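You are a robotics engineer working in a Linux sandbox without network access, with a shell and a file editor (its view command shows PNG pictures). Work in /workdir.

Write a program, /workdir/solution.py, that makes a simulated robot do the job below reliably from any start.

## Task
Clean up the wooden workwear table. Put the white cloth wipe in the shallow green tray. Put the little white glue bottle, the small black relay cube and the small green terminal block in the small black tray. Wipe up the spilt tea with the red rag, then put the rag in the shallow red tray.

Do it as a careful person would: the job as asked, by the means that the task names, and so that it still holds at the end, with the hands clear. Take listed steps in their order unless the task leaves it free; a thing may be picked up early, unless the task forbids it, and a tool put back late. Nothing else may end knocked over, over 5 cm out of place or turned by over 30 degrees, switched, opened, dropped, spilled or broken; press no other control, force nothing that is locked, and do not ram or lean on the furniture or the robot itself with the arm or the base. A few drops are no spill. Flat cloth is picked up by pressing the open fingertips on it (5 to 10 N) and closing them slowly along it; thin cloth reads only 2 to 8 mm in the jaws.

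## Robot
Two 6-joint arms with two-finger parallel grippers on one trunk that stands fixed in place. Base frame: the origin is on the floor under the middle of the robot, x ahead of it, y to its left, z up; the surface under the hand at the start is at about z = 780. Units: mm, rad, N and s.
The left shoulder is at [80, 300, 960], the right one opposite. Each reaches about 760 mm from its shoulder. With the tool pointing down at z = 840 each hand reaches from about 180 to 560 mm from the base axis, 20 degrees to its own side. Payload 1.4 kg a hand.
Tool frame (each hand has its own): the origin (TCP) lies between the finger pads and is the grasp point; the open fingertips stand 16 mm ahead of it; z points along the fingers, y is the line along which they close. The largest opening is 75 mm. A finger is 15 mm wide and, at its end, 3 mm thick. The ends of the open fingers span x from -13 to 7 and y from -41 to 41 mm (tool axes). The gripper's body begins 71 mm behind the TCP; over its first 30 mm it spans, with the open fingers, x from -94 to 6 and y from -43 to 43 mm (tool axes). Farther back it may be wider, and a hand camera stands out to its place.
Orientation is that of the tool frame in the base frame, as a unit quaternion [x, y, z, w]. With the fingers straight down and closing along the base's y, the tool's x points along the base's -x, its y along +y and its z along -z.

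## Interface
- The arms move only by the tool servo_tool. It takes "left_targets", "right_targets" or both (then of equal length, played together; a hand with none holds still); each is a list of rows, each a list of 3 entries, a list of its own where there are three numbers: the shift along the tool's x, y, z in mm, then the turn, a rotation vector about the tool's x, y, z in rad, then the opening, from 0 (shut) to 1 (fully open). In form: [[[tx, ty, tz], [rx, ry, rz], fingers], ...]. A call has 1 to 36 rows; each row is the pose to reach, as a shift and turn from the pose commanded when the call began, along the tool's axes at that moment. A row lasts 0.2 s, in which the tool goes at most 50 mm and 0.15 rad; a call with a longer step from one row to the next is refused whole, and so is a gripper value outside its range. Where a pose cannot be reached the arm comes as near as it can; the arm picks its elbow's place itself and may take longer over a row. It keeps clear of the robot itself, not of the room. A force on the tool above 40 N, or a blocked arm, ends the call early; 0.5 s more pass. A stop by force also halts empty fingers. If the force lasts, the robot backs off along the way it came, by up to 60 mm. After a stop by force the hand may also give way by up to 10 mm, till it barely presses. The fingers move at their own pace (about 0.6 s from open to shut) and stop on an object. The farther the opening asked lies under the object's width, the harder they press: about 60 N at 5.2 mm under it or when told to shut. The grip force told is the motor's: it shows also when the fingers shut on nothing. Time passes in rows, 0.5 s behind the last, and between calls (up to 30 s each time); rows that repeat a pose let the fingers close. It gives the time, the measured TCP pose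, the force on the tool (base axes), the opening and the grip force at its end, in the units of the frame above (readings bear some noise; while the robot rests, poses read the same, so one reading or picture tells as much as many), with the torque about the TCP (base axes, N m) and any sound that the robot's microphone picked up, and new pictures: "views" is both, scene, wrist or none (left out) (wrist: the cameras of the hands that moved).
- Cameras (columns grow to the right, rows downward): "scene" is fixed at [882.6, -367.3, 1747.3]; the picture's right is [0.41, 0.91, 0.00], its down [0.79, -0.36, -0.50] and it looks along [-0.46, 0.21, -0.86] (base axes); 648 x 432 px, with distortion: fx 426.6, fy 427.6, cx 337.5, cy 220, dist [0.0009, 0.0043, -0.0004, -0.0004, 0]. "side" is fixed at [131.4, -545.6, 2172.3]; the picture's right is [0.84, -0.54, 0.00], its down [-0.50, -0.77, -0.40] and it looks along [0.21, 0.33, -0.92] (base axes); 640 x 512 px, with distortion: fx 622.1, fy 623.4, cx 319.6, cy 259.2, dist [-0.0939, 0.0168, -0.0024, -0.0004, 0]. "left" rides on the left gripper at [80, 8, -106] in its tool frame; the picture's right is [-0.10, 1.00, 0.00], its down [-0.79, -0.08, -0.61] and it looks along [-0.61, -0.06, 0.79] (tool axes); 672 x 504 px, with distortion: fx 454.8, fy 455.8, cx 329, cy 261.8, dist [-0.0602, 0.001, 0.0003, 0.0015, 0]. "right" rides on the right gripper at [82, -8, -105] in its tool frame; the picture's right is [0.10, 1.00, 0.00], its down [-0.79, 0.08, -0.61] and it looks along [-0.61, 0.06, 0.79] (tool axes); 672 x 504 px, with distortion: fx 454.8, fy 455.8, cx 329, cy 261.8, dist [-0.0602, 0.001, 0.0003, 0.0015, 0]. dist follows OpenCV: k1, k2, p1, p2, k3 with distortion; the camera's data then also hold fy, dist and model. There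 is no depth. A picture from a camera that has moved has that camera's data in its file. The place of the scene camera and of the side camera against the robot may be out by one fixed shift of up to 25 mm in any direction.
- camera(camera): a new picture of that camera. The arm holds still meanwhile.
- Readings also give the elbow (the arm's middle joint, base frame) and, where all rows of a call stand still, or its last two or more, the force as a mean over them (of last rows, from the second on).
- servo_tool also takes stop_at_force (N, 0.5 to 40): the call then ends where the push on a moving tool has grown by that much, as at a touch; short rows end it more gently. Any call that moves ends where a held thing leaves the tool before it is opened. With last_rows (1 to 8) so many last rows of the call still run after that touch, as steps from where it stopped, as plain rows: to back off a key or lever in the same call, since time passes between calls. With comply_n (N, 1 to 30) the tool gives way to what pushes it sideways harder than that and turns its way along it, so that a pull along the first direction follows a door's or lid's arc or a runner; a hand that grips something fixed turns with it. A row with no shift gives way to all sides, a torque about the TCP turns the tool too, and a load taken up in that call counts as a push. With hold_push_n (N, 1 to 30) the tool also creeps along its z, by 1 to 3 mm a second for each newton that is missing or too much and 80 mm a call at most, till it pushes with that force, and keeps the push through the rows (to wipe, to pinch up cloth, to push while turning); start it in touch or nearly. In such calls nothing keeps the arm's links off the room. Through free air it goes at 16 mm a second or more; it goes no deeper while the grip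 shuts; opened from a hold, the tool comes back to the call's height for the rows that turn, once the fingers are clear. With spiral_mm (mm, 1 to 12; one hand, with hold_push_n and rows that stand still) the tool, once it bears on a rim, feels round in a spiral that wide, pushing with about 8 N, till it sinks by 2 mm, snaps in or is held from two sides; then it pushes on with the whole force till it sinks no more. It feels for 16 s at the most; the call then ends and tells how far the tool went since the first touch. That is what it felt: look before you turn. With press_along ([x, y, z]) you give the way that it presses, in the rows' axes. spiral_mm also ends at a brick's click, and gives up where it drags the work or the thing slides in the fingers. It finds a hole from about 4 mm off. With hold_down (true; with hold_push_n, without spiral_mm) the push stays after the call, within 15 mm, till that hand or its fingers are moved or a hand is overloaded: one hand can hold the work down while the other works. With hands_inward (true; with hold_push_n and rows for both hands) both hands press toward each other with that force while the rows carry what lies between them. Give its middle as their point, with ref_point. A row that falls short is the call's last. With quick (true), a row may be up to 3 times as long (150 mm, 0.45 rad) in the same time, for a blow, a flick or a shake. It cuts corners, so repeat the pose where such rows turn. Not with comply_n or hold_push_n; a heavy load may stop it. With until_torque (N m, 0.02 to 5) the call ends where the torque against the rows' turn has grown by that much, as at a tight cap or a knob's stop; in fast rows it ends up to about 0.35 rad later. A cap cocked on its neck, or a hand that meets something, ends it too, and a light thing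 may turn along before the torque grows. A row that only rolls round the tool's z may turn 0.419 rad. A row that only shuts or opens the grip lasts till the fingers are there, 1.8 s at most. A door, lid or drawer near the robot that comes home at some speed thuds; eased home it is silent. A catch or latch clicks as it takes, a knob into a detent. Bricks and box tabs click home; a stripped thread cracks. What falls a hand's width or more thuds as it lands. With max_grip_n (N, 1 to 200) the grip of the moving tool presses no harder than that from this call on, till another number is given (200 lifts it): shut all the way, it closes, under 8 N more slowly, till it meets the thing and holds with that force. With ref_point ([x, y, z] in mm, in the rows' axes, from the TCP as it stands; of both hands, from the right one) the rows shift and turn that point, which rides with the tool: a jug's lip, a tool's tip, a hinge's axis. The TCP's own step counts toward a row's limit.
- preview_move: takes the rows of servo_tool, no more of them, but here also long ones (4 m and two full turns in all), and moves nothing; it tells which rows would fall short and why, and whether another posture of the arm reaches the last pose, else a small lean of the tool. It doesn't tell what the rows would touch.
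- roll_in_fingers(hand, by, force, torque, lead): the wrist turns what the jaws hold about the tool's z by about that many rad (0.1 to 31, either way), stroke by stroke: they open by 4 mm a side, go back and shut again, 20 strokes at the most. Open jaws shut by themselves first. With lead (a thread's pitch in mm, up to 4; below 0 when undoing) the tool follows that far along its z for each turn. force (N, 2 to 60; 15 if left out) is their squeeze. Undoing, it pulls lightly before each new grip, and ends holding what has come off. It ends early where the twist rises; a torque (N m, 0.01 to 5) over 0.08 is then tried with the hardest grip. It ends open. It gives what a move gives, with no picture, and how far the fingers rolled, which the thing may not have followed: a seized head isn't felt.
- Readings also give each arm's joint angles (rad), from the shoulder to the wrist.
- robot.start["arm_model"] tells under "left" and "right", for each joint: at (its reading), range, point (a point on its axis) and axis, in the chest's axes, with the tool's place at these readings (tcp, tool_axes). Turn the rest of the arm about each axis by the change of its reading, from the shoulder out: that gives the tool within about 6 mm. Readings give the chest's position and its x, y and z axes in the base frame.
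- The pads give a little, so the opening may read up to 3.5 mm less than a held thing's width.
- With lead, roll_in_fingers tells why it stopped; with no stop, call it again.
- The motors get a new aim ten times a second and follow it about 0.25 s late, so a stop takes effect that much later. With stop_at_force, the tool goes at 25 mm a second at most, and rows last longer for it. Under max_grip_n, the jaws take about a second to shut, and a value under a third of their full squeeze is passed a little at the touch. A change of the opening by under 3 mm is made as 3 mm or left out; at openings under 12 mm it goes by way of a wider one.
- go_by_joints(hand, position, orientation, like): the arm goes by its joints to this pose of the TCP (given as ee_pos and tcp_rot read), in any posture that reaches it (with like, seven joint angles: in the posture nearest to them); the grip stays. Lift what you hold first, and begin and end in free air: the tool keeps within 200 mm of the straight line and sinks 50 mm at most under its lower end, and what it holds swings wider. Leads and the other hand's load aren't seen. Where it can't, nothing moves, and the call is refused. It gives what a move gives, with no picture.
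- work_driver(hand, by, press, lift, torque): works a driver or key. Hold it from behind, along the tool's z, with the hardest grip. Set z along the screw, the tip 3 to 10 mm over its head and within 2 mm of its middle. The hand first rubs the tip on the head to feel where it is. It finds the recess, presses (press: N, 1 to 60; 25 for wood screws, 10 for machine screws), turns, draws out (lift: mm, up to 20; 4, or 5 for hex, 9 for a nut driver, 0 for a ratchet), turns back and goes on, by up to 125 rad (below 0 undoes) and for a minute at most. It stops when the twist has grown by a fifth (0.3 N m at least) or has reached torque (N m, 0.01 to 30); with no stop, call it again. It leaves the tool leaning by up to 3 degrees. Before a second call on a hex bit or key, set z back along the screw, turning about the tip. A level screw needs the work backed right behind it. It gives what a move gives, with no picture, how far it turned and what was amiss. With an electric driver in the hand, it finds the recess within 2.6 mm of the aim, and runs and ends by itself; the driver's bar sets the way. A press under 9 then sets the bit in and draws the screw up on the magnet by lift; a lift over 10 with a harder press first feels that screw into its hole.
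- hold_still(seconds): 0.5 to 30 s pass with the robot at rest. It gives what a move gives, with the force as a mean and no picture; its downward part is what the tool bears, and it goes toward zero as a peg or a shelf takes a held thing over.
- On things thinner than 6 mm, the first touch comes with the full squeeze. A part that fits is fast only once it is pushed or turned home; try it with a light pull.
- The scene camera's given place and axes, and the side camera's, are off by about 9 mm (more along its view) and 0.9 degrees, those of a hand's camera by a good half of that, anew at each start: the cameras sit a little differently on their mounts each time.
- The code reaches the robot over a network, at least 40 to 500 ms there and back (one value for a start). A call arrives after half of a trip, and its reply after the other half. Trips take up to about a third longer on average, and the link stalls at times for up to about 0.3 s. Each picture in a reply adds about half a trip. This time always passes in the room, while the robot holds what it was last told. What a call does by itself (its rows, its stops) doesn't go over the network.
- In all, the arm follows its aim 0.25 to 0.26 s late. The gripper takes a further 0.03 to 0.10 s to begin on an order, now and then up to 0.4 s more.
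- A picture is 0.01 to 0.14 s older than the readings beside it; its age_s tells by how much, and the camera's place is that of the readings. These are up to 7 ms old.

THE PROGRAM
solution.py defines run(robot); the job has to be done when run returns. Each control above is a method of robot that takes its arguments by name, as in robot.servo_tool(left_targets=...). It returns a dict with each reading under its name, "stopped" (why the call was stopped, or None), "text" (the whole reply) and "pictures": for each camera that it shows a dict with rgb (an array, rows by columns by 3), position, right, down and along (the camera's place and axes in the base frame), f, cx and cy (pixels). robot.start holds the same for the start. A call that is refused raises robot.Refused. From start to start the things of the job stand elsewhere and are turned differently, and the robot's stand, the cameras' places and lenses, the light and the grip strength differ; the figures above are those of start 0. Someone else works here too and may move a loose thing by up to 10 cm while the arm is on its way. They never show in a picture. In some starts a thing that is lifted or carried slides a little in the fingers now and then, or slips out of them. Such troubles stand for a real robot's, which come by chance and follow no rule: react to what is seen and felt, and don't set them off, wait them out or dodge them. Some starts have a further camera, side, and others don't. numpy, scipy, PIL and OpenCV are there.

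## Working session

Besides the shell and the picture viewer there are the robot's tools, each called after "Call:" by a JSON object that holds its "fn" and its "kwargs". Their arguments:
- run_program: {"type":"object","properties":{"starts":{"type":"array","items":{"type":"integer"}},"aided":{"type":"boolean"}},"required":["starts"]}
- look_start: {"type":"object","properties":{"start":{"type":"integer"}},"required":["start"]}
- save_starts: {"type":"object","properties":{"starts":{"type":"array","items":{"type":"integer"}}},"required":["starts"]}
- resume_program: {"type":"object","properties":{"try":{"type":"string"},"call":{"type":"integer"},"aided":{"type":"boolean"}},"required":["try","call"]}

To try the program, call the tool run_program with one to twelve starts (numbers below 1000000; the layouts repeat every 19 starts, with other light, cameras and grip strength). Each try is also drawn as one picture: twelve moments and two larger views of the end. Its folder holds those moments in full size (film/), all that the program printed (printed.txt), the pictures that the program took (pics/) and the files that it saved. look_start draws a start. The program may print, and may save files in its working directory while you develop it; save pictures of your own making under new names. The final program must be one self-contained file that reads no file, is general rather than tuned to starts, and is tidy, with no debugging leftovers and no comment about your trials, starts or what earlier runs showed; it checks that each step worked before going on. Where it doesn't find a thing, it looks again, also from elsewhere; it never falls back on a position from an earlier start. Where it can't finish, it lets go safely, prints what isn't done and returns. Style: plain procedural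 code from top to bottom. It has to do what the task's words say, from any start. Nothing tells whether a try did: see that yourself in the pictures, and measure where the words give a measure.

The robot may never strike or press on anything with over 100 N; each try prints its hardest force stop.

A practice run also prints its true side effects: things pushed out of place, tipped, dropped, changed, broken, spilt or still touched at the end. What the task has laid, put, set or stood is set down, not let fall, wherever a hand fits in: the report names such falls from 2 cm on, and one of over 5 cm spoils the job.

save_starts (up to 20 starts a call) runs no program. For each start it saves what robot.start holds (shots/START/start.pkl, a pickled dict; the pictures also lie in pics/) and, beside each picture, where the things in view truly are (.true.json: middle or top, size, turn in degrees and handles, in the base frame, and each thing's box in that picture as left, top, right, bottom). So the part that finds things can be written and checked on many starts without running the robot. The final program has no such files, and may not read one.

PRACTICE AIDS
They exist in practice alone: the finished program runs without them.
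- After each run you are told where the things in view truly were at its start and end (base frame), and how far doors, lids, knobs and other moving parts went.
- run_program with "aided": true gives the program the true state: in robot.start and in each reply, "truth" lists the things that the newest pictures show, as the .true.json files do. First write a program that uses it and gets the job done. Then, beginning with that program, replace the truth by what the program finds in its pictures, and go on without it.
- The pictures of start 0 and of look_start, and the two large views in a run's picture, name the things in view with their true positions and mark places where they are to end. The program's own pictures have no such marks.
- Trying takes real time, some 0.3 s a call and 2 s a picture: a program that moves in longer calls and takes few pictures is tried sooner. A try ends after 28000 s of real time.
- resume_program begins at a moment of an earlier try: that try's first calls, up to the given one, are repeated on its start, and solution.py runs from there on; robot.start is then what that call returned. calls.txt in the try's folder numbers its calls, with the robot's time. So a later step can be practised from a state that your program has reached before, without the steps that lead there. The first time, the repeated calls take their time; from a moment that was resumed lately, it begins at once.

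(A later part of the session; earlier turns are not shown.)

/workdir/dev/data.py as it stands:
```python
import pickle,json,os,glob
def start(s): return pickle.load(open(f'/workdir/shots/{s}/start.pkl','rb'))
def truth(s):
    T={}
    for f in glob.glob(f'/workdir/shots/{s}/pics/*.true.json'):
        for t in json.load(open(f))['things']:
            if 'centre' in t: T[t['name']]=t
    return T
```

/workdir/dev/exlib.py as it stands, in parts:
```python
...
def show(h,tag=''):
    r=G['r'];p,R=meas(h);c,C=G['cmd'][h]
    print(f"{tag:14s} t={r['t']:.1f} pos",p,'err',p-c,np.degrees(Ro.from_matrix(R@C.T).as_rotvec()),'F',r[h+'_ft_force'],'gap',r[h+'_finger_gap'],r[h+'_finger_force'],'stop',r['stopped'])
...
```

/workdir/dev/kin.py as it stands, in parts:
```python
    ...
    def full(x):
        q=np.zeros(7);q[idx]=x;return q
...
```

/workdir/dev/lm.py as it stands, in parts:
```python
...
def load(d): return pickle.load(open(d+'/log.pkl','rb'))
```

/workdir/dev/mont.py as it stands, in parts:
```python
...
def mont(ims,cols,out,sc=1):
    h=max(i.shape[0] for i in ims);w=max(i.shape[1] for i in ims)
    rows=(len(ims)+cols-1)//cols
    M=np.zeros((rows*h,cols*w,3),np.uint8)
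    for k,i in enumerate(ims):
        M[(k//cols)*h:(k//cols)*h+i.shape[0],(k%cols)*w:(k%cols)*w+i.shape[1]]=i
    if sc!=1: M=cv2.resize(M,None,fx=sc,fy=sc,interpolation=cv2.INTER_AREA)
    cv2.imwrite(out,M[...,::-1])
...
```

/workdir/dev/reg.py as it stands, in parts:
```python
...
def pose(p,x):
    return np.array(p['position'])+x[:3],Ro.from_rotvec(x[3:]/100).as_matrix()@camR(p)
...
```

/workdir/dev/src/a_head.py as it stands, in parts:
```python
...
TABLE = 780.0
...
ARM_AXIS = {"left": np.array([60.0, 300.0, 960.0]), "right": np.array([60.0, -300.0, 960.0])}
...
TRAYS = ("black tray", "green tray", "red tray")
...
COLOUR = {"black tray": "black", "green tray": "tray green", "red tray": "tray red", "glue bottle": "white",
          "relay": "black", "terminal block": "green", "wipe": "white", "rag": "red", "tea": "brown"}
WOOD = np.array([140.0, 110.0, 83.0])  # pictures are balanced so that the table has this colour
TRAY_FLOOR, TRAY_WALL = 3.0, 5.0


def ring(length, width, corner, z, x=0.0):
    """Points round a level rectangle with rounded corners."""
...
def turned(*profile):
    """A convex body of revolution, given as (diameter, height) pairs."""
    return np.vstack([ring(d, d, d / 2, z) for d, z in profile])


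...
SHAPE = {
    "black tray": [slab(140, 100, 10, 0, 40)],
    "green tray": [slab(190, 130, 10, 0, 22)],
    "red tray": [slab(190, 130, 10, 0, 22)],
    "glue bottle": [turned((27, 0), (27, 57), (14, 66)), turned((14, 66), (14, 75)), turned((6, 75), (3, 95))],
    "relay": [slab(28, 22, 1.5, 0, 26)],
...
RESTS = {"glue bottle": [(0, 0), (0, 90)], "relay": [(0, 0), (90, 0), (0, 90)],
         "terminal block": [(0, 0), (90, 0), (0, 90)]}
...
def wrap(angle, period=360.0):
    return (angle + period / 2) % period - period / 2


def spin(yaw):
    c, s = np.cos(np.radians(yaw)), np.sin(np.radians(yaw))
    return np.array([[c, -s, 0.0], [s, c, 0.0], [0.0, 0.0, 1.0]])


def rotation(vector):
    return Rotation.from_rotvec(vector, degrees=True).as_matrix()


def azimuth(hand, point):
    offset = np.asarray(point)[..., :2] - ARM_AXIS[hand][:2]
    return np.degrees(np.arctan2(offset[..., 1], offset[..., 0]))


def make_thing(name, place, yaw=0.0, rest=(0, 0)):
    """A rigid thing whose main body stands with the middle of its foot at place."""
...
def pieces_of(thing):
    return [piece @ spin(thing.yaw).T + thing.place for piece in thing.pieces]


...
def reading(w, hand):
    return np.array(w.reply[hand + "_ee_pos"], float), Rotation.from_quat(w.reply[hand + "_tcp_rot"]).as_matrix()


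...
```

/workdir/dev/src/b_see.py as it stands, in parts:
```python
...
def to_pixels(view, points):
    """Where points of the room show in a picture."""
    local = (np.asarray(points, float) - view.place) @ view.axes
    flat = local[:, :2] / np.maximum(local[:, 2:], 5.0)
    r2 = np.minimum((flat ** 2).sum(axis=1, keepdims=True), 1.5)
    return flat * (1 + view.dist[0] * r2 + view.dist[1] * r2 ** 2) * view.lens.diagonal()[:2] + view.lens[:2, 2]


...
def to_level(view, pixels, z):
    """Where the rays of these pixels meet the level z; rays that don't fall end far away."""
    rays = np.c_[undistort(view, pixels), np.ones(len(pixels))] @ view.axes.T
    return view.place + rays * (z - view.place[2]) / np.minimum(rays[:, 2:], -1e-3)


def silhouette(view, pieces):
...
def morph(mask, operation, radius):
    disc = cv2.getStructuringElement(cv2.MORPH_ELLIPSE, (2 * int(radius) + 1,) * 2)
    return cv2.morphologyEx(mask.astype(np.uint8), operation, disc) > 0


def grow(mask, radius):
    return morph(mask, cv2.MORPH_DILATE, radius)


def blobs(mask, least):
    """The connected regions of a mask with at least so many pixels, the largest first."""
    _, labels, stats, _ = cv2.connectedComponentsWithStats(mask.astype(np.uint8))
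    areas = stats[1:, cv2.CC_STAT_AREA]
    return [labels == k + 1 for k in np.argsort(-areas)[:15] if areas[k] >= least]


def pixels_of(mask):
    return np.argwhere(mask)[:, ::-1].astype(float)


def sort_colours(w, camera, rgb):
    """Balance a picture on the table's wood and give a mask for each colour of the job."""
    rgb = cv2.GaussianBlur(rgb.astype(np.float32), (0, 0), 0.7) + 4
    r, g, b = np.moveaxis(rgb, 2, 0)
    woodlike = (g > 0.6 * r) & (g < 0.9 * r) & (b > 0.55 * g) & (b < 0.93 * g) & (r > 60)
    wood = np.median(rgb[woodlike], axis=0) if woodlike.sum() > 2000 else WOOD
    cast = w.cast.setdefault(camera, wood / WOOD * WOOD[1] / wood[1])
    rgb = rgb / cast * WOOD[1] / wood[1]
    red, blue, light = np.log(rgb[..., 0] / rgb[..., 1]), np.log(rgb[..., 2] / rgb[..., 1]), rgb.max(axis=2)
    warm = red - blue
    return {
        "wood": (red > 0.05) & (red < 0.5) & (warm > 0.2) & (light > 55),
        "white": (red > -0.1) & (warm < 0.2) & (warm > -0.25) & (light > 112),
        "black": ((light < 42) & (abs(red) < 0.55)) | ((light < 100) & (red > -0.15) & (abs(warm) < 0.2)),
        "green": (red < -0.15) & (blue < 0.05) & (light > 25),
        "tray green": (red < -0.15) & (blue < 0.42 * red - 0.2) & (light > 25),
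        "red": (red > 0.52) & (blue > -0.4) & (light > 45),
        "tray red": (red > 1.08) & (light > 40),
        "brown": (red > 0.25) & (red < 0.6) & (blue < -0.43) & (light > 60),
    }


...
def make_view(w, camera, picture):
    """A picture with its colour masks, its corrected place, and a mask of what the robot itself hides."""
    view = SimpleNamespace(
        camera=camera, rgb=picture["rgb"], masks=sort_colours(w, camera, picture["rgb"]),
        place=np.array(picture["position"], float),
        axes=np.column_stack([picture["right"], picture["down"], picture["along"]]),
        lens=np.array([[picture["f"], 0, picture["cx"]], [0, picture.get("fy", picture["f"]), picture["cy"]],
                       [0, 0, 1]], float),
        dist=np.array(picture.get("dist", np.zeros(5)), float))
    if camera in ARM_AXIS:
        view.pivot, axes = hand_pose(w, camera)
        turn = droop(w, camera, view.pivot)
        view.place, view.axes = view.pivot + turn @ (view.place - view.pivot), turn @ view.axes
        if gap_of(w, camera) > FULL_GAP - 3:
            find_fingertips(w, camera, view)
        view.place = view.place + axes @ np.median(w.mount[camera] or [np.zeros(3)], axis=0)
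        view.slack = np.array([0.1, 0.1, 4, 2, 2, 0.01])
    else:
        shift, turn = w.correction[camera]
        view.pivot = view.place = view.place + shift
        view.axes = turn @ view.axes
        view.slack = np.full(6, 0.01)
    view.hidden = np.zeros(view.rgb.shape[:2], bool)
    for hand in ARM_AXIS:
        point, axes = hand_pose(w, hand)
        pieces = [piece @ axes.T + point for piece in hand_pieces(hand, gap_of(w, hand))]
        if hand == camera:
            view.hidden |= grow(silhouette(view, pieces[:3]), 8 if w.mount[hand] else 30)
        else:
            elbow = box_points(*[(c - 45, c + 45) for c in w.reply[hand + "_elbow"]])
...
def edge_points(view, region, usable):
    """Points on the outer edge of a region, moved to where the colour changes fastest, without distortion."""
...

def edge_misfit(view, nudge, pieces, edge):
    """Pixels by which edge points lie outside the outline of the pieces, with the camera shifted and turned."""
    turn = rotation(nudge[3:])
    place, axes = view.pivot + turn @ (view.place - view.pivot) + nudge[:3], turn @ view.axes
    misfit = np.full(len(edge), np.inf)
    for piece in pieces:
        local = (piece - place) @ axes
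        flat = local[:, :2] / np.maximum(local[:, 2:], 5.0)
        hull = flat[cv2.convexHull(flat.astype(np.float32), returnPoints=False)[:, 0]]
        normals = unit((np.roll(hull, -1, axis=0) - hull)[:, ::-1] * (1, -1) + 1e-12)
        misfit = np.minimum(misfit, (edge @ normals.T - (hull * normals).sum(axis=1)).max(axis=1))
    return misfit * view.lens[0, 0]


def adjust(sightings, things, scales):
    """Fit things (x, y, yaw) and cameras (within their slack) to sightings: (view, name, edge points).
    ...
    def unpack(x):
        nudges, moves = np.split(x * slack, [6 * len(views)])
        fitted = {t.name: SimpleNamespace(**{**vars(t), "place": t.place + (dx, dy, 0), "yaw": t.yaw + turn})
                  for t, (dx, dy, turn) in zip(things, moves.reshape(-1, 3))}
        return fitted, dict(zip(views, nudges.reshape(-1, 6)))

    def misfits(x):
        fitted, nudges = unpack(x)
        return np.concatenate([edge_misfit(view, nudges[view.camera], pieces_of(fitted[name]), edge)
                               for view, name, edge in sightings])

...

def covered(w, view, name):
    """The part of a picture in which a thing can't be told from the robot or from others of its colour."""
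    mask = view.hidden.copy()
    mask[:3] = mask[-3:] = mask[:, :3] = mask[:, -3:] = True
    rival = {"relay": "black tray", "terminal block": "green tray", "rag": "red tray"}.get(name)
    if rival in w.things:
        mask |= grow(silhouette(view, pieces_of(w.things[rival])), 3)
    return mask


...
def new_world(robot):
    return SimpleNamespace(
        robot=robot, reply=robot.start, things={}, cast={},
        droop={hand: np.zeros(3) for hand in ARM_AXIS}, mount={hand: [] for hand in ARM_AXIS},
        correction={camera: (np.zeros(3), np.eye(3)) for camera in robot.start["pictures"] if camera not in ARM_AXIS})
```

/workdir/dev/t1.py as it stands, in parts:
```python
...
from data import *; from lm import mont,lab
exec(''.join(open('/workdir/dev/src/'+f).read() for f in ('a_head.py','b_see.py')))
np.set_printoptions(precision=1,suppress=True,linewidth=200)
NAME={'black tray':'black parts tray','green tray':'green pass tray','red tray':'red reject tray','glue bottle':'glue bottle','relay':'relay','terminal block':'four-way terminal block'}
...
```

View /workdir/dev/m.png

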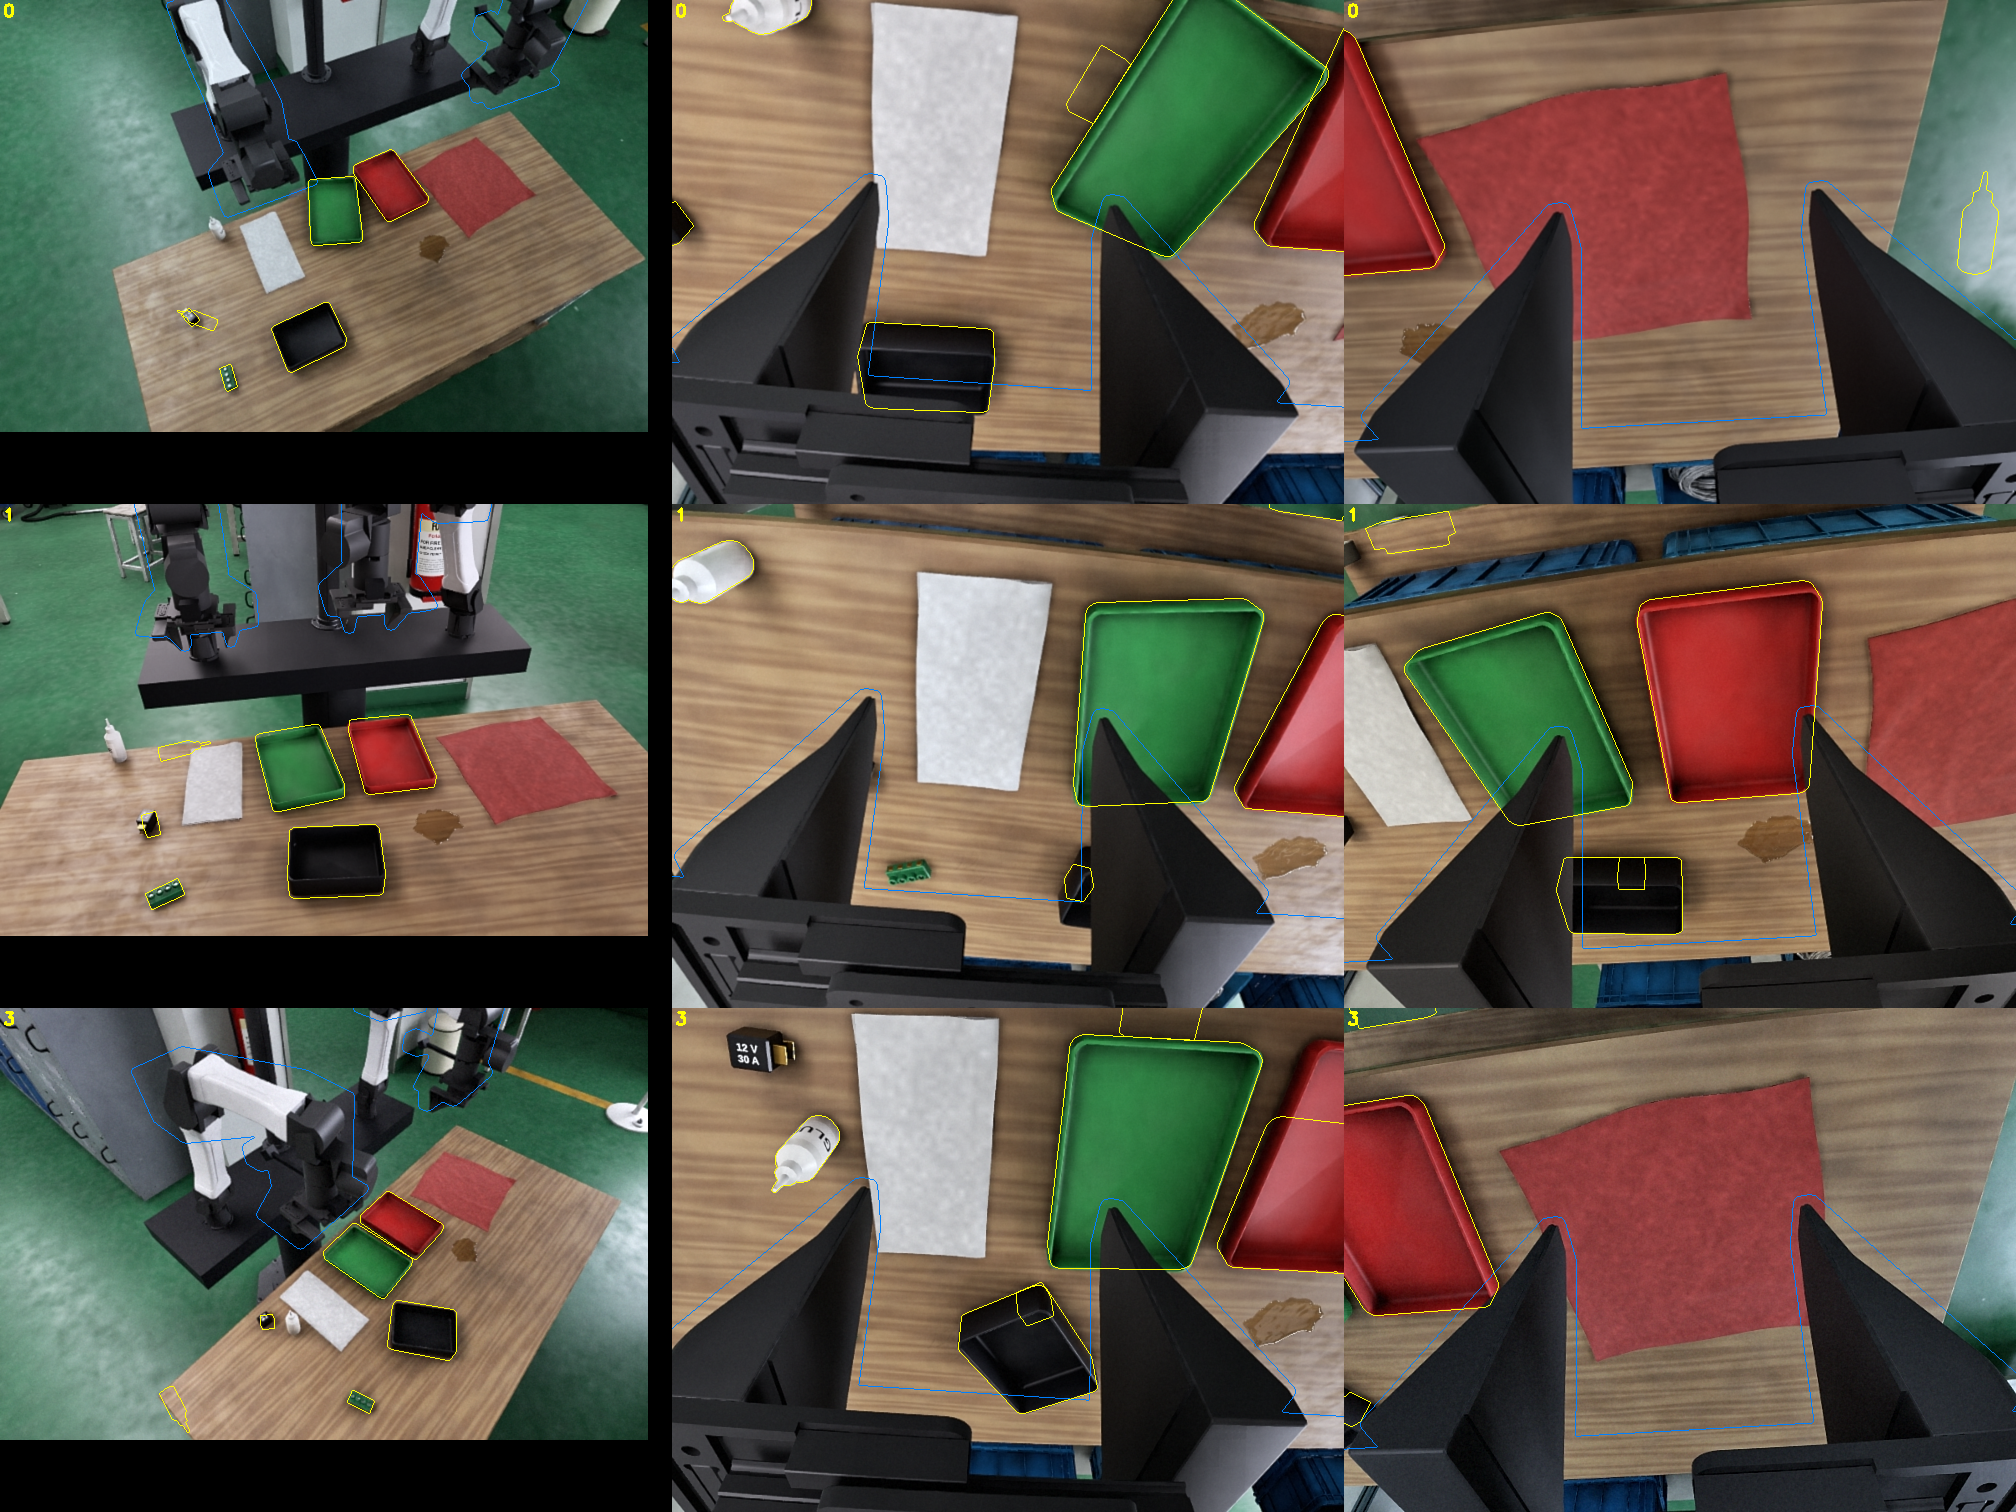

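```bash
cd /workdir && cat > dev/t2.py <<'E'
from t1 import *
from reg import pose
X=pickle.load(open('/workdir/dev/calib.pkl','rb'))
n=sys.argv[1];cam=sys.argv[2];ims=[]
for s in range(int(sys.argv[3]),int(sys.argv[4])):
    d=start(s);T=truth(s);w=new_world(SimpleNamespace(start=d));v=make_view(w,cam,d['pictures'][cam])
    if cam=='scene': v.place,v.axes=pose(d['pictures'][cam],X[s,cam])
    c=np.array(T[NAME[n]]['centre']);u=to_pixels(v,[c])[0];h=(60 if 'bottle' in n else 36)*v.lens[0,0]/np.linalg.norm(c-v.place);o=120
    if not(0<u[0]<670 and 0<u[1]<400): continue
    M=np.array([[o/2/h,0,o/2-u[0]*o/2/h],[0,o/2/h,o/2-u[1]*o/2/h]])
    m=np.full(v.rgb.shape,(255,0,255),np.uint8)
    for k,col in(('wood',(150,110,70)),('brown',(255,200,0)),('red',(255,0,0)),('green',(0,200,0)),('black',(0,0,0)),('white',(255,255,255))): m[v.masks[k]]=col
    ims.append(lab(np.hstack([cv2.warpAffine(v.rgb,M,(o,o),flags=cv2.INTER_CUBIC),cv2.warpAffine(m,M,(o,o),flags=cv2.INTER_NEAREST)]),str(s)))
mont(ims,8,'/workdir/dev/'+sys.argv[5])
E
cd dev && python3 t2.py "glue bottle" scene 0 48 a.png && python3 t2.py relay scene 0 48 b.png && python3 -c "
import cv2,numpy as np
cv2.imwrite('m.png',np.vstack([cv2.imread('a.png'),cv2.imread('b.png')]))"
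```

```text
(no output)
```

View /workdir/dev/m.png

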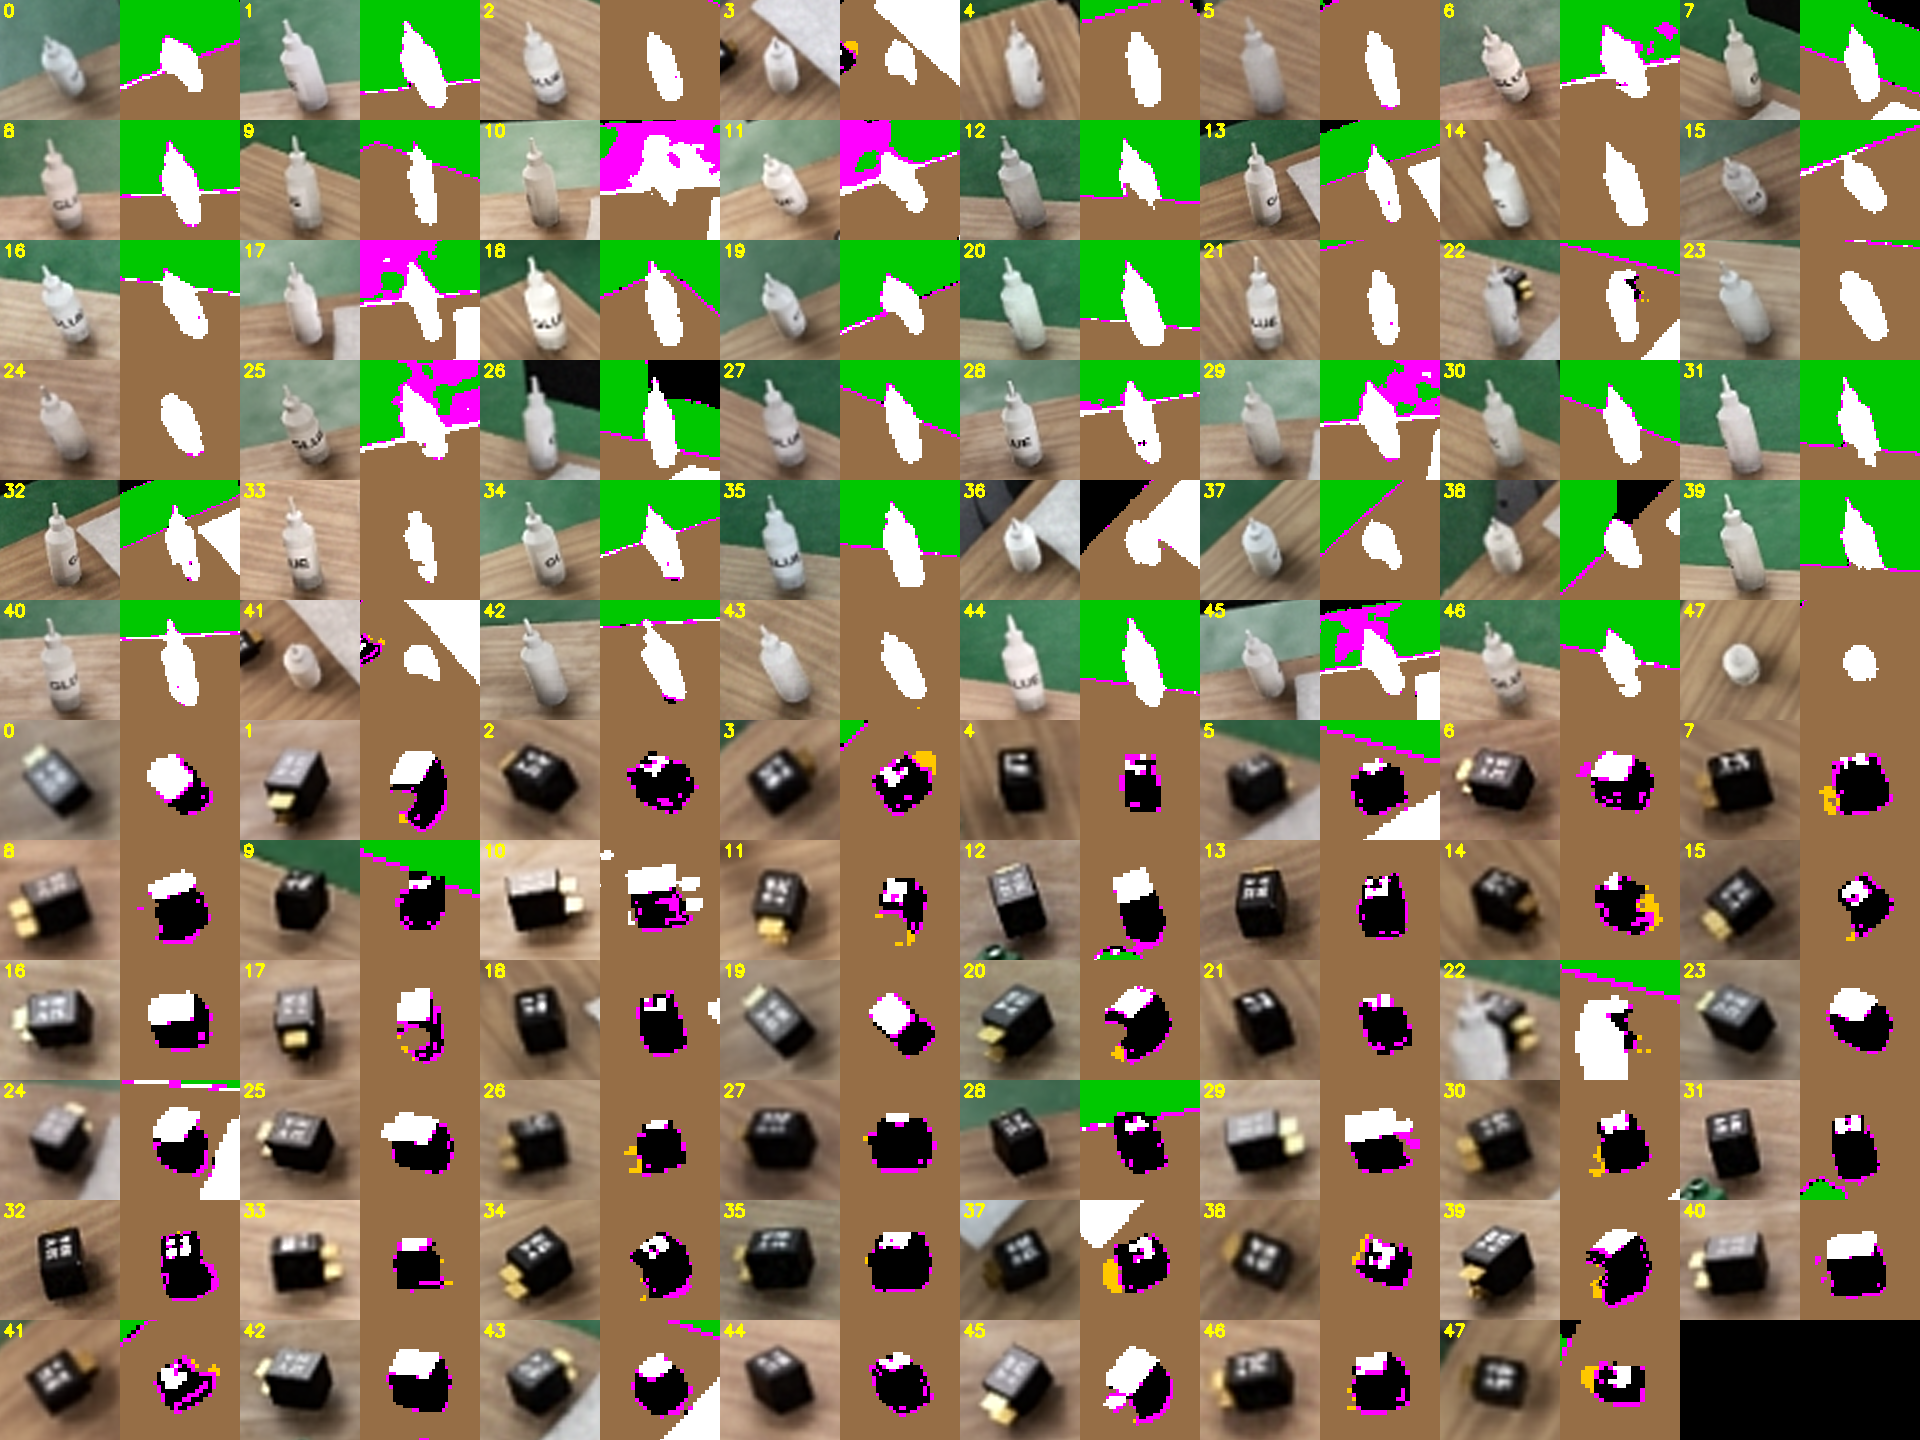

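```bash
cd /workdir/dev/src && python3 - <<'E'
s=open('b_see.py').read()
s=s[:s.index('def covered(')]
s=s.replace('''    return {
        "wood": (red > 0.05) & (red < 0.5) & (warm > 0.2) & (light > 55),
        "white": (red > -0.1) & (warm < 0.2) & (warm > -0.25) & (light > 112),
        "black": ((light < 42) & (abs(red) < 0.55)) | ((light < 100) & (red > -0.15) & (abs(warm) < 0.2)),
''','''    grey = (red > -0.08) & (abs(warm) < 0.2)
    dark = (light < 48) & (red > -0.3) & (red < 0.6)
    return {
        "wood": (red > 0.05) & (red < 0.5) & (warm > 0.2) & (light > 55),
        "white": grey & (light > 105),
        "black": dark | (grey & (light < 105)),
        "glossy black": dark | grey,
''')
s=s.replace('''def edge_misfit(view, nudge, pieces, edge):
    """Pixels by which edge points lie outside the outline of the pieces, with the camera shifted and turned."""
    turn = rotation(nudge[3:])
    place, axes = view.pivot + turn @ (view.place - view.pivot) + nudge[:3], turn @ view.axes
    misfit = np.full(len(edge), np.inf)
    for piece in pieces:
        local = (piece - place) @ axes
''','''def nudged(view, nudge):
    """The view with its camera shifted and turned about its pivot."""
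    turn = rotation(nudge[3:])
    return altered(view, place=view.pivot + turn @ (view.place - view.pivot) + nudge[:3], axes=turn @ view.axes)


def edge_misfit(view, thing, edge):
    """Pixels by which edge points lie outside a thing's outline."""
    misfit = np.full(len(edge), np.inf)
    for piece in pieces_of(thing):
        local = (piece - view.place) @ view.axes
''')
s=s.replace('''        fitted = {t.name: SimpleNamespace(**{**vars(t), "place": t.place + (dx, dy, 0), "yaw": t.yaw + turn})
''','''        fitted = {t.name: altered(t, place=t.place + (dx, dy, 0), yaw=t.yaw + turn)
''')
s=s.replace('''        return np.concatenate([edge_misfit(view, nudges[view.camera], pieces_of(fitted[name]), edge)
''','''        return np.concatenate([edge_misfit(nudged(view, nudges[view.camera]), fitted[name], edge)
''')
s=s.replace("view.slack = np.full(6, 0.01)","view.slack = np.array([0.01, 0.01, 10, 0.01, 0.01, 0.01])")
s+='''def blind_spots(w, view, name):
    """The part of a picture in which a thing can't be told from the robot or from another of its colour."""
    mask = view.hidden.copy()
    mask[:3] = mask[-3:] = mask[:, :3] = mask[:, -3:] = True
    for rival in RIVALS.get(name, ()):
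        mask |= view.taken.get(rival, False)
    return mask


def fit_outline(view, name, middle, edge, fine, level):
    """The pose in which a thing near middle explains the edge points best, and the nudge of the camera for it."""
    tries = []
    for rest in RESTS.get(name, [(0, 0)]):
        yaws = range(0, 180, 30) if name != "glue bottle" else range(0, 360, 45) if any(rest) else [0]
        for yaw in yaws:
            guess = make_thing(name, (*middle[:2], level), yaw, rest)
            fitted, _, miss = adjust([(view, name, edge)], [guess], fine * np.array([12, 8, 5, 3, 2, 2]))
            tries.append((np.log1p((miss / fine) ** 2).mean() + 0.25 * any(rest), fitted[name]))
    guess = min(tries, key=lambda t: t[0])[1]
    fitted, nudges, miss = adjust([(view, name, edge)], [guess], fine * np.array([2, 2, 1, 1, 1, 1]))
    return fitted[name], nudges[view.camera], edge[abs(miss) < 3 * fine]


def sight_rigid(w, view, name, level=TABLE):
    """Find a tray or a part in a picture by its colour and outline; None if it doesn't show well enough."""
    blind = blind_spots(w, view, name)
    mask = morph(morph(view.masks[COLOUR[name]] & ~blind, cv2.MORPH_OPEN, 1), cv2.MORPH_CLOSE, 1)
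    beside_wood = grow(morph(view.masks["wood"], cv2.MORPH_OPEN, 1), 3)
    usable = ~grow(blind, 2) & (beside_wood if name in TRAYS else True)
    sightings = []
    for region in blobs(mask, 25):
        size = make_thing(name, (0, 0, 0)).size
        middle = to_level(view, [pixels_of(region).mean(axis=0)], level + size[2] / 2)[0]
        if not on_table(middle):
            continue
        expected = silhouette(view, pieces_of(make_thing(name, (*middle[:2], level)))).sum()
        black = (region & view.masks["black"]).sum() / region.sum()
        if not 0.15 < region.sum() / max(expected, 1) < 2.5 or (name == "relay" and black < 0.12):
            continue
        edge = edge_points(view, region, usable)
        if edge is None:
            continue
        fine = max(0.7, 0.6 * view.lens[0, 0] / np.linalg.norm(middle - view.place))
        thing, nudge, edge = fit_outline(view, name, middle, edge, fine, level)
        fitted_view = nudged(view, nudge)
        shape = silhouette(fitted_view, pieces_of(thing))
        corners = to_pixels(fitted_view, np.vstack(pieces_of(thing))).astype(np.float32)
        border = shape & ~morph(shape, cv2.MORPH_ERODE, 1)
        matched = border & usable & grow(region, 2 * fine + 1) & grow(~region & ~shape, 2 * fine + 1)
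        shown = matched.sum() / cv2.arcLength(cv2.convexHull(corners), True) / 0.9
        solid = 1 - (shape & view.masks["wood"] & ~blind).sum() / max((shape & ~blind).sum(), 1)
        inside = (region & grow(shape, 2 * fine)).sum() / region.sum()
        on_wood = level > TABLE or (matched & beside_wood).sum() > 0.15 * matched.sum()
        if on_wood and shown > (0.25 if name in TRAYS else 0.5) and solid > 0.65 and inside > 0.75:
            sightings.append(SimpleNamespace(thing=thing, nudge=nudge, edge=edge, area=grow(shape, 2 * fine),
                                             score=shown * solid * inside))
    return max(sightings, key=lambda s: s.score, default=None)


# ---------------------------------------------------------------- finding cloth and tea

def from_above(view, mask, z):
    """A mask of a picture laid onto the map's grid, as if all that it shows lay at the level z."""
    points = np.c_[MAP.reshape(-1, 2), np.full(MAP[..., 0].size, z)]
    pixels = to_pixels(view, points).reshape(MAP.shape).astype(np.float32)
    return cv2.remap(mask.astype(np.uint8), pixels, None, cv2.INTER_NEAREST) > 0


def sight_flat(w, view, name):
    """Find a cloth or the tea in a picture as a patch on the table; None if it doesn't show."""
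    blind = blind_spots(w, view, name)
    mask = view.masks[COLOUR[name]] & ~blind
    thinnest, least = {"wipe": (36, 3500), "rag": (30, 6000), "tea": (14, 900)}[name]
    top = morph(from_above(view, mask, TABLE + 2), cv2.MORPH_CLOSE, 3)
    wood, seen = from_above(view, view.masks["wood"], TABLE + 2), from_above(view, ~blind, TABLE + 2)
    for patch in blobs(morph(top, cv2.MORPH_OPEN, thinnest / 2 / CELL), least / CELL ** 2):
        around = grow(patch, 8) & ~grow(patch, 4)
        if (around & wood).sum() < 0.4 * (around & seen).sum():
            continue
        points = MAP[patch]
        _, (length, width), yaw = cv2.minAreaRect(points.astype(np.float32))
        thing = SimpleNamespace(name=name, place=np.r_[points.mean(axis=0), TABLE], patch=patch,
                                yaw=yaw + 90 * (width > length), size=np.r_[sorted((length, width))[::-1], 5.0])
        area = np.zeros(mask.shape, np.uint8)
        contours, _ = cv2.findContours(grow(patch, 3).astype(np.uint8), cv2.RETR_EXTERNAL, cv2.CHAIN_APPROX_NONE)
        rim = MAP[contours[0][:, 0, 1], contours[0][:, 0, 0]]
        cv2.fillPoly(area, [to_pixels(view, np.c_[rim, np.full(len(rim), TABLE + 2)]).round().astype(np.int32)], 1)
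        return SimpleNamespace(thing=thing, area=area > 0, score=(around & seen).sum() / around.sum())
    return None


def sight(w, view, name):
    """Find a thing in a picture, after those that it could be mistaken for."""
    if name not in view.sightings:
        for rival in RIVALS.get(name, ()):
            sight(w, view, rival)
        found = view.sightings[name] = (sight_rigid if name in SHAPE else sight_flat)(w, view, name)
        if found:
            view.taken[name] = found.area
        elif name in TRAYS and name in w.things:
            view.taken[name] = grow(silhouette(view, pieces_of(w.things[name])), 4)
    return view.sightings[name]


def calibrate(w, pictures):
    """Correct the fixed cameras' places and the hands' droop so that all pictures agree on where the trays are."""
    views = [make_view(w, camera, picture) for camera, picture in pictures.items()]
    sightings, things = [], []
    for name in TRAYS:
        seen = [(view, sight(w, view, name)) for view in views if sight(w, view, name)]
        if seen:
            things.append(max((found for _, found in seen), key=lambda found: found.score).thing)
            sightings += [(view, name, found.edge) for view, found in seen
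                          if np.linalg.norm(found.thing.place - things[-1].place) < 90]
    if not sightings:
        return set()
    for view in views:
        view.slack = np.array([2, 2, 3, 3, 3, 2.5] if view.camera in ARM_AXIS else [15, 15, 18, 0.8, 0.8, 0.8])
    things, nudges, _ = adjust(sightings, things, [60, 40, 20, 10, 5, 3, 2, 1, 1, 1, 1, 1])
    for camera, nudge in nudges.items():
        if camera in ARM_AXIS:
            w.droop[camera] = w.droop[camera] + nudge[3:] @ spin(azimuth(camera, reading(w, camera)[0]))
        else:
            shift, turn = w.correction[camera]
            w.correction[camera] = shift + nudge[:3], rotation(nudge[3:]) @ turn
    w.things.update(things)
    return set(nudges)


def new_world(robot):
    return SimpleNamespace(
        robot=robot, reply=robot.start, things={}, cast={},
        droop={hand: np.zeros(3) for hand in ARM_AXIS}, mount={hand: [] for hand in ARM_AXIS},
        correction={camera: (np.zeros(3), np.eye(3)) for camera in robot.start["pictures"] if camera not in ARM_AXIS})
'''
s=s.replace('''        place=np.array(picture["position"], float),
''','''        sightings={}, taken={}, place=np.array(picture["position"], float),
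''')
open('b_see.py','w').write(s)
s=open('a_head.py').read()
s=s.replace('"relay": "black", ','"relay": "glossy black", ')
s=s.replace('''WOOD = np''','''RIVALS = {"glue bottle": ("wipe",), "relay": ("black tray", "wipe", "glue bottle"), "terminal block": ("green tray",),
          "rag": ("red tray",)}  # what has to be found first, for it has much the same colour
WOOD = np''')
s=s.replace('''TRAY_FLOOR, TRAY_WALL = 3.0, 5.0
''','''TRAY_FLOOR, TRAY_WALL = 3.0, 5.0
CELL = 2.0
MAP = np.dstack(np.meshgrid(np.arange(180, 900, CELL), np.arange(-760, 760, CELL), indexing="ij"))
''')
s=s.replace('''def azimuth(''','''def altered(record, **changes):
    return SimpleNamespace(**{**vars(record), **changes})


def on_table(point):
    return (MAP[0, 0] < point[:2]).all() and (point[:2] < MAP[-1, -1]).all()


def azimuth(''')
open('a_head.py','w').write(s)
E
cd /workdir && cat > dev/t3.py <<'E'
from t1 import *
cv2.setNumThreads(1)
NAME.update(wipe='white wipe',rag='shop rag')
def one(s):
    d=start(s);T=truth(s);w=new_world(SimpleNamespace(start=d));P={c:p for c,p in d['pictures'].items() if c!='side' or SIDE}
    used=calibrate(w,P);o={'used':used,'droop':w.droop,'mount':w.mount}
    for n in TRAYS: o['joint',n]=(w.things[n].place-T[NAME[n]]['centre'])[:2] if n in w.things else None
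    for c in P:
        v=make_view(w,c,P[c])
        for n in COLOUR:
            f=sight(w,v,n);t=T[NAME[n]]['centre'] if n!='tea' else np.array(T['shop rag']['centre'])+[121,-200,0]
            o[c,n]=f and (np.r_[(f.thing.place-t)[:2],f.score,wrap(f.thing.yaw-T[NAME[n]].get('yaw',0),180) if n!='tea' else 0],getattr(f.thing,'rest',(0,0)),f.thing.size)
    return o
SIDE=len(sys.argv)>1
if __name__=='__main__':
    import multiprocessing as mp
    t0=time.time();R=mp.Pool(2).map(one,range(59));print(time.time()-t0);pickle.dump(R,open('/workdir/dev/t3.pkl','wb'))
    print('no hand:',[(s,r['used']) for s,r in enumerate(R) if not {'left','right'}<=r['used']],'no mount',[(s,h) for s,r in enumerate(R) for h in r['mount'] if not r['mount'][h]])
    for n in TRAYS:
        E=np.array([r['joint',n] for r in R if r['joint',n] is not None]);print('joint',n,len(E),E.mean(0),E.std(0),abs(E).max(0))
    for c in ('scene','side','right','left')[::1]:
        if (c,'wipe') not in R[0]: continue
        for n in COLOUR:
            F=[(s,r[c,n]) for s,r in enumerate(R) if r[c,n]]
            if not F: continue
            E=np.array([f[0] for s,f in F]);ok=np.linalg.norm(E[:,:2],axis=1)<(20 if n in SHAPE else 30)
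            print(c,n,len(F),'mean',E[ok].mean(0),'sd',E[ok].std(0) if ok.any() else '', 'minscore %.2f'%E[ok,2].min(initial=9),'missing',[s for s,r in enumerate(R) if not r[c,n]] if c in('scene','side') else '','BAD',[(s,f[0][:2].round().tolist(),round(f[0][2],2)) for (s,f),k in zip(F,ok) if not k and (n in SHAPE or f[0][2]>.85)],'rest',[s for s,f in F if any(f[1])])
    for h in('right','left'): D=np.array([r['droop'][h] for r in R]);print(h,D.mean(0),D.std(0),abs(D).max(0))
E
cd dev && python3 t3.py
```

```text
98.18106198310852
no hand: [(0, {'scene', 'right'}), (5, {'scene', 'right'}), (8, {'scene', 'right'}), (18, {'scene', 'right'}), (19, {'scene', 'right'}), (27, {'scene', 'right'}), (28, {'scene', 'left'}), (30, {'scene', 'left'}), (37, {'scene', 'right'}), (38, {'scene', 'right'}), (42, {'scene', 'right'}), (46, {'scene', 'right'}), (48, {'scene', 'left'}), (51, {'scene', 'right'}), (56, {'scene', 'left'}), (57, {'scene', 'right'})] no mount [(17, 'left'), (24, 'left'), (28, 'right'), (39, 'left'), (43, 'left'), (48, 'right'), (55, 'left')]
joint black tray 59 [10.8 -0.3] [3.4 5.1] [16.3 11.7]
joint green tray 59 [4.7 2.3] [2.8 4.6] [ 9.2 10.2]
joint red tray 59 [4.5 3.7] [5.6 6.5] [33.8 24.3]
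scene black tray 59 mean [10.7  0.1  0.8 -0.1] sd [3.8 5.3 0.1 0.7] minscore 0.55 missing [] BAD [(39, [20.0, 12.0], np.float64(0.87))] rest []
scene green tray 59 mean [ 3.4  2.1  0.7 -0.2] sd [4.3 5.3 0.2 0.7] minscore 0.38 missing [] BAD [] rest []
scene red tray 59 mean [-0.8  5.9  0.6 -0.1] sd [5.8 6.  0.1 0.8] minscore 0.35 missing [] BAD [(11, [-6.0, 23.0], np.float64(0.65)), (17, [-19.0, 14.0], np.float64(0.82)), (40, [-21.0, 7.0], np.float64(0.74)), (49, [-10.0, 18.0], np.float64(0.78))] rest []
scene glue bottle 54 mean [ 1.  -5.4  0.8  2.4] sd [ 5.8  4.7  0.1 41.8] minscore 0.56 missing [3, 5, 10, 33, 36] BAD [(12, [-46.0, -42.0], np.float64(0.63)), (32, [-94.0, 351.0], np.float64(0.52)), (39, [-25.0, -11.0], np.float64(0.46))] rest [12, 32]
scene relay 52 mean [ 5.9 -4.1  0.7 -3.8] sd [ 5.9  6.   0.1 24.9] minscore 0.46 missing [4, 11, 21, 22, 26, 38, 47] BAD [] rest []
scene terminal block 59 mean [ 7.2 -4.9  0.8 -1.5] sd [4.8 5.  0.2 5.9] minscore 0.41 missing [] BAD [(0, [20.0, 5.0], np.float64(0.98))] rest [7, 16, 51, 53]
scene wipe 59 mean [ 4.   0.3  1.  -0.6] sd [3.8 4.4 0.  0.8] minscore 0.85 missing [] BAD [(36, [468.0, 762.0], np.float64(1.0)), (47, [456.0, 859.0], np.float64(1.0))] rest []
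scene rag 59 mean [  6.9   7.9   1.  -21. ] sd [ 6.8  6.8  0.1 41.3] minscore 0.73 missing [] BAD [] rest []
scene tea 57 mean [10.2  4.1  1.   0. ] sd [4.8 5.7 0.  0. ] minscore 1.00 missing [9, 21] BAD [] rest []
right black tray 51 mean [10.6 -0.2  0.5 -2.6] sd [ 5.7  4.6  0.2 13. ] minscore 0.25 missing  BAD [(0, [24.0, 6.0], np.float64(0.44)), (5, [22.0, 2.0], np.float64(0.66)), (15, [19.0, 6.0], np.float64(0.56)), (21, [3.0, 21.0], np.float64(0.32)), (38, [22.0, -7.0], np.float64(0.48)), (53, [20.0, -0.0], np.float64(0.39))] rest []
right green tray 51 mean [ 5.   5.4  0.5 -0.3] sd [2.7 2.6 0.1 0.5] minscore 0.27 missing  BAD [] rest []
right red tray 5 mean [ 8.7  6.5  0.3 -0.8] sd [2.4 3.7 0.  0.7] minscore 0.25 missing  BAD [] rest []
right glue bottle 30 mean [ -7.2   6.7   0.7 -13.7] sd [ 3.5  4.7  0.1 43. ] minscore 0.49 missing  BAD [(1, [-10.0, 21.0], np.float64(0.63)), (40, [-17.0, 17.0], np.float64(0.59)), (52, [-20.0, 9.0], np.float64(0.74))] rest []
right relay 26 mean [  2.1  -3.1   0.6 -12.2] sd [ 5.4  6.6  0.1 30.3] minscore 0.35 missing  BAD [(2, [18.0, -18.0], np.float64(0.76)), (6, [20.0, -19.0], np.float64(0.71)), (7, [410.0, 40.0], np.float64(0.67)), (15, [20.0, -8.0], np.float64(0.56)), (18, [26.0, -0.0], np.float64(0.55)), (25, [13.0, -18.0], np.float64(0.53)), (35, [28.0, -18.0], np.float64(0.77)), (44, [379.0, 5.0], np.float64(0.6)), (48, [22.0, -18.0], np.float64(0.51)), (53, [397.0, 315.0], np.float64(0.72)), (57, [18.0, -26.0], np.float64(0.7))] rest []
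right terminal block 18 mean [12.4 -0.2  0.9 -0.9] sd [4.7 6.1 0.2 1.2] minscore 0.54 missing  BAD [(1, [44.0, -5.0], np.float64(0.5)), (23, [-309.0, 7.0], np.float64(0.57)), (31, [-300.0, -26.0], np.float64(0.51)), (39, [41.0, 1.0], np.float64(0.46)), (42, [-307.0, -9.0], np.float64(0.54)), (43, [31.0, -14.0], np.float64(0.33)), (44, [22.0, -7.0], np.float64(1.03)), (50, [-296.0, -64.0], np.float64(0.36)), (52, [23.0, 1.0], np.float64(0.37)), (58, [30.0, -7.0], np.float64(0.43))] rest [50]
right wipe 59 mean [ 2.6  4.9  0.9 -1.4] sd [5.9 4.  0.1 1.1] minscore 0.71 missing  BAD [] rest []
right tea 33 mean [4.9 1.4 0.7 0. ] sd [9.1 9.4 0.1 0. ] minscore 0.54 missing  BAD [] rest []
left black tray 16 mean [14.   0.1  0.5  9.9] sd [ 5.4  2.8  0.2 28. ] minscore 0.26 missing  BAD [(9, [15.0, -14.0], np.float64(0.37)), (13, [43.0, 1.0], np.float64(0.37)), (26, [33.0, -1.0], np.float64(0.34)), (32, [37.0, -12.0], np.float64(0.24)), (33, [33.0, -1.0], np.float64(0.31)), (39, [26.0, 30.0], np.float64(0.34)), (52, [21.0, -4.0], np.float64(0.39))] rest []
left green tray 37 mean [ 4.8 -0.1  0.5 -0. ] sd [3.4 7.  0.1 0.8] minscore 0.31 missing  BAD [] rest []
left red tray 46 mean [6.2 0.3 0.6 0.1] sd [4.5 7.4 0.2 0.8] minscore 0.29 missing  BAD [] rest []
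left relay 2 mean [nan nan nan nan] sd  minscore 9.00 missing  BAD [(12, [29.0, -25.0], np.float64(0.55)), (18, [228.0, 612.0], np.float64(0.69))] rest []
left terminal block 6 mean [11.7 -5.2  0.7 -0.9] sd [6.5 3.1 0.2 1. ] minscore 0.52 missing  BAD [(14, [18.0, -11.0], np.float64(0.46)), (44, [35.0, -38.0], np.float64(0.74)), (47, [-301.0, 752.0], np.float64(0.52))] rest []
left wipe 40 mean [11.5  7.3  0.6 -3.9] sd [12.3  4.7  0.1  8.6] minscore 0.37 missing  BAD [] rest []
left rag 59 mean [-3.6 -7.9  0.5 12. ] sd [11.8 10.9  0.2 20. ] minscore 0.27 missing  BAD [] rest []
left tea 43 mean [ 4.3 -1.7  0.8  0. ] sd [6.6 7.  0.1 0. ] minscore 0.61 missing  BAD [] rest []
right [-0.  -0.4 -0.1] [1.7 2.1 1.9] [4.5 4.7 4. ]
left [ 1.  -0.5 -0.6] [1.3 2.6 1.7] [4.1 6.3 3.4]/workdir/dev/t3.py:27: RuntimeWarning: Mean of empty slice.
  print(c,n,len(F),'mean',E[ok].mean(0),'sd',E[ok].std(0) if ok.any() else '', 'minscore %.2f'%E[ok,2].min(initial=9),'missing',[s for s,r in enumerate(R) if not r[c,n]] if c in('scene','side') else '','BAD',[(s,f[0][:2].round().tolist(),round(f[0][2],2)) for (s,f),k in zip(F,ok) if not k and (n in SHAPE or f[0][2]>.85)],'rest',[s for s,f in F if any(f[1])])
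numpy/_core/_methods.py:136: RuntimeWarning: invalid value encountered in divide
  ret = um.true_divide(
```

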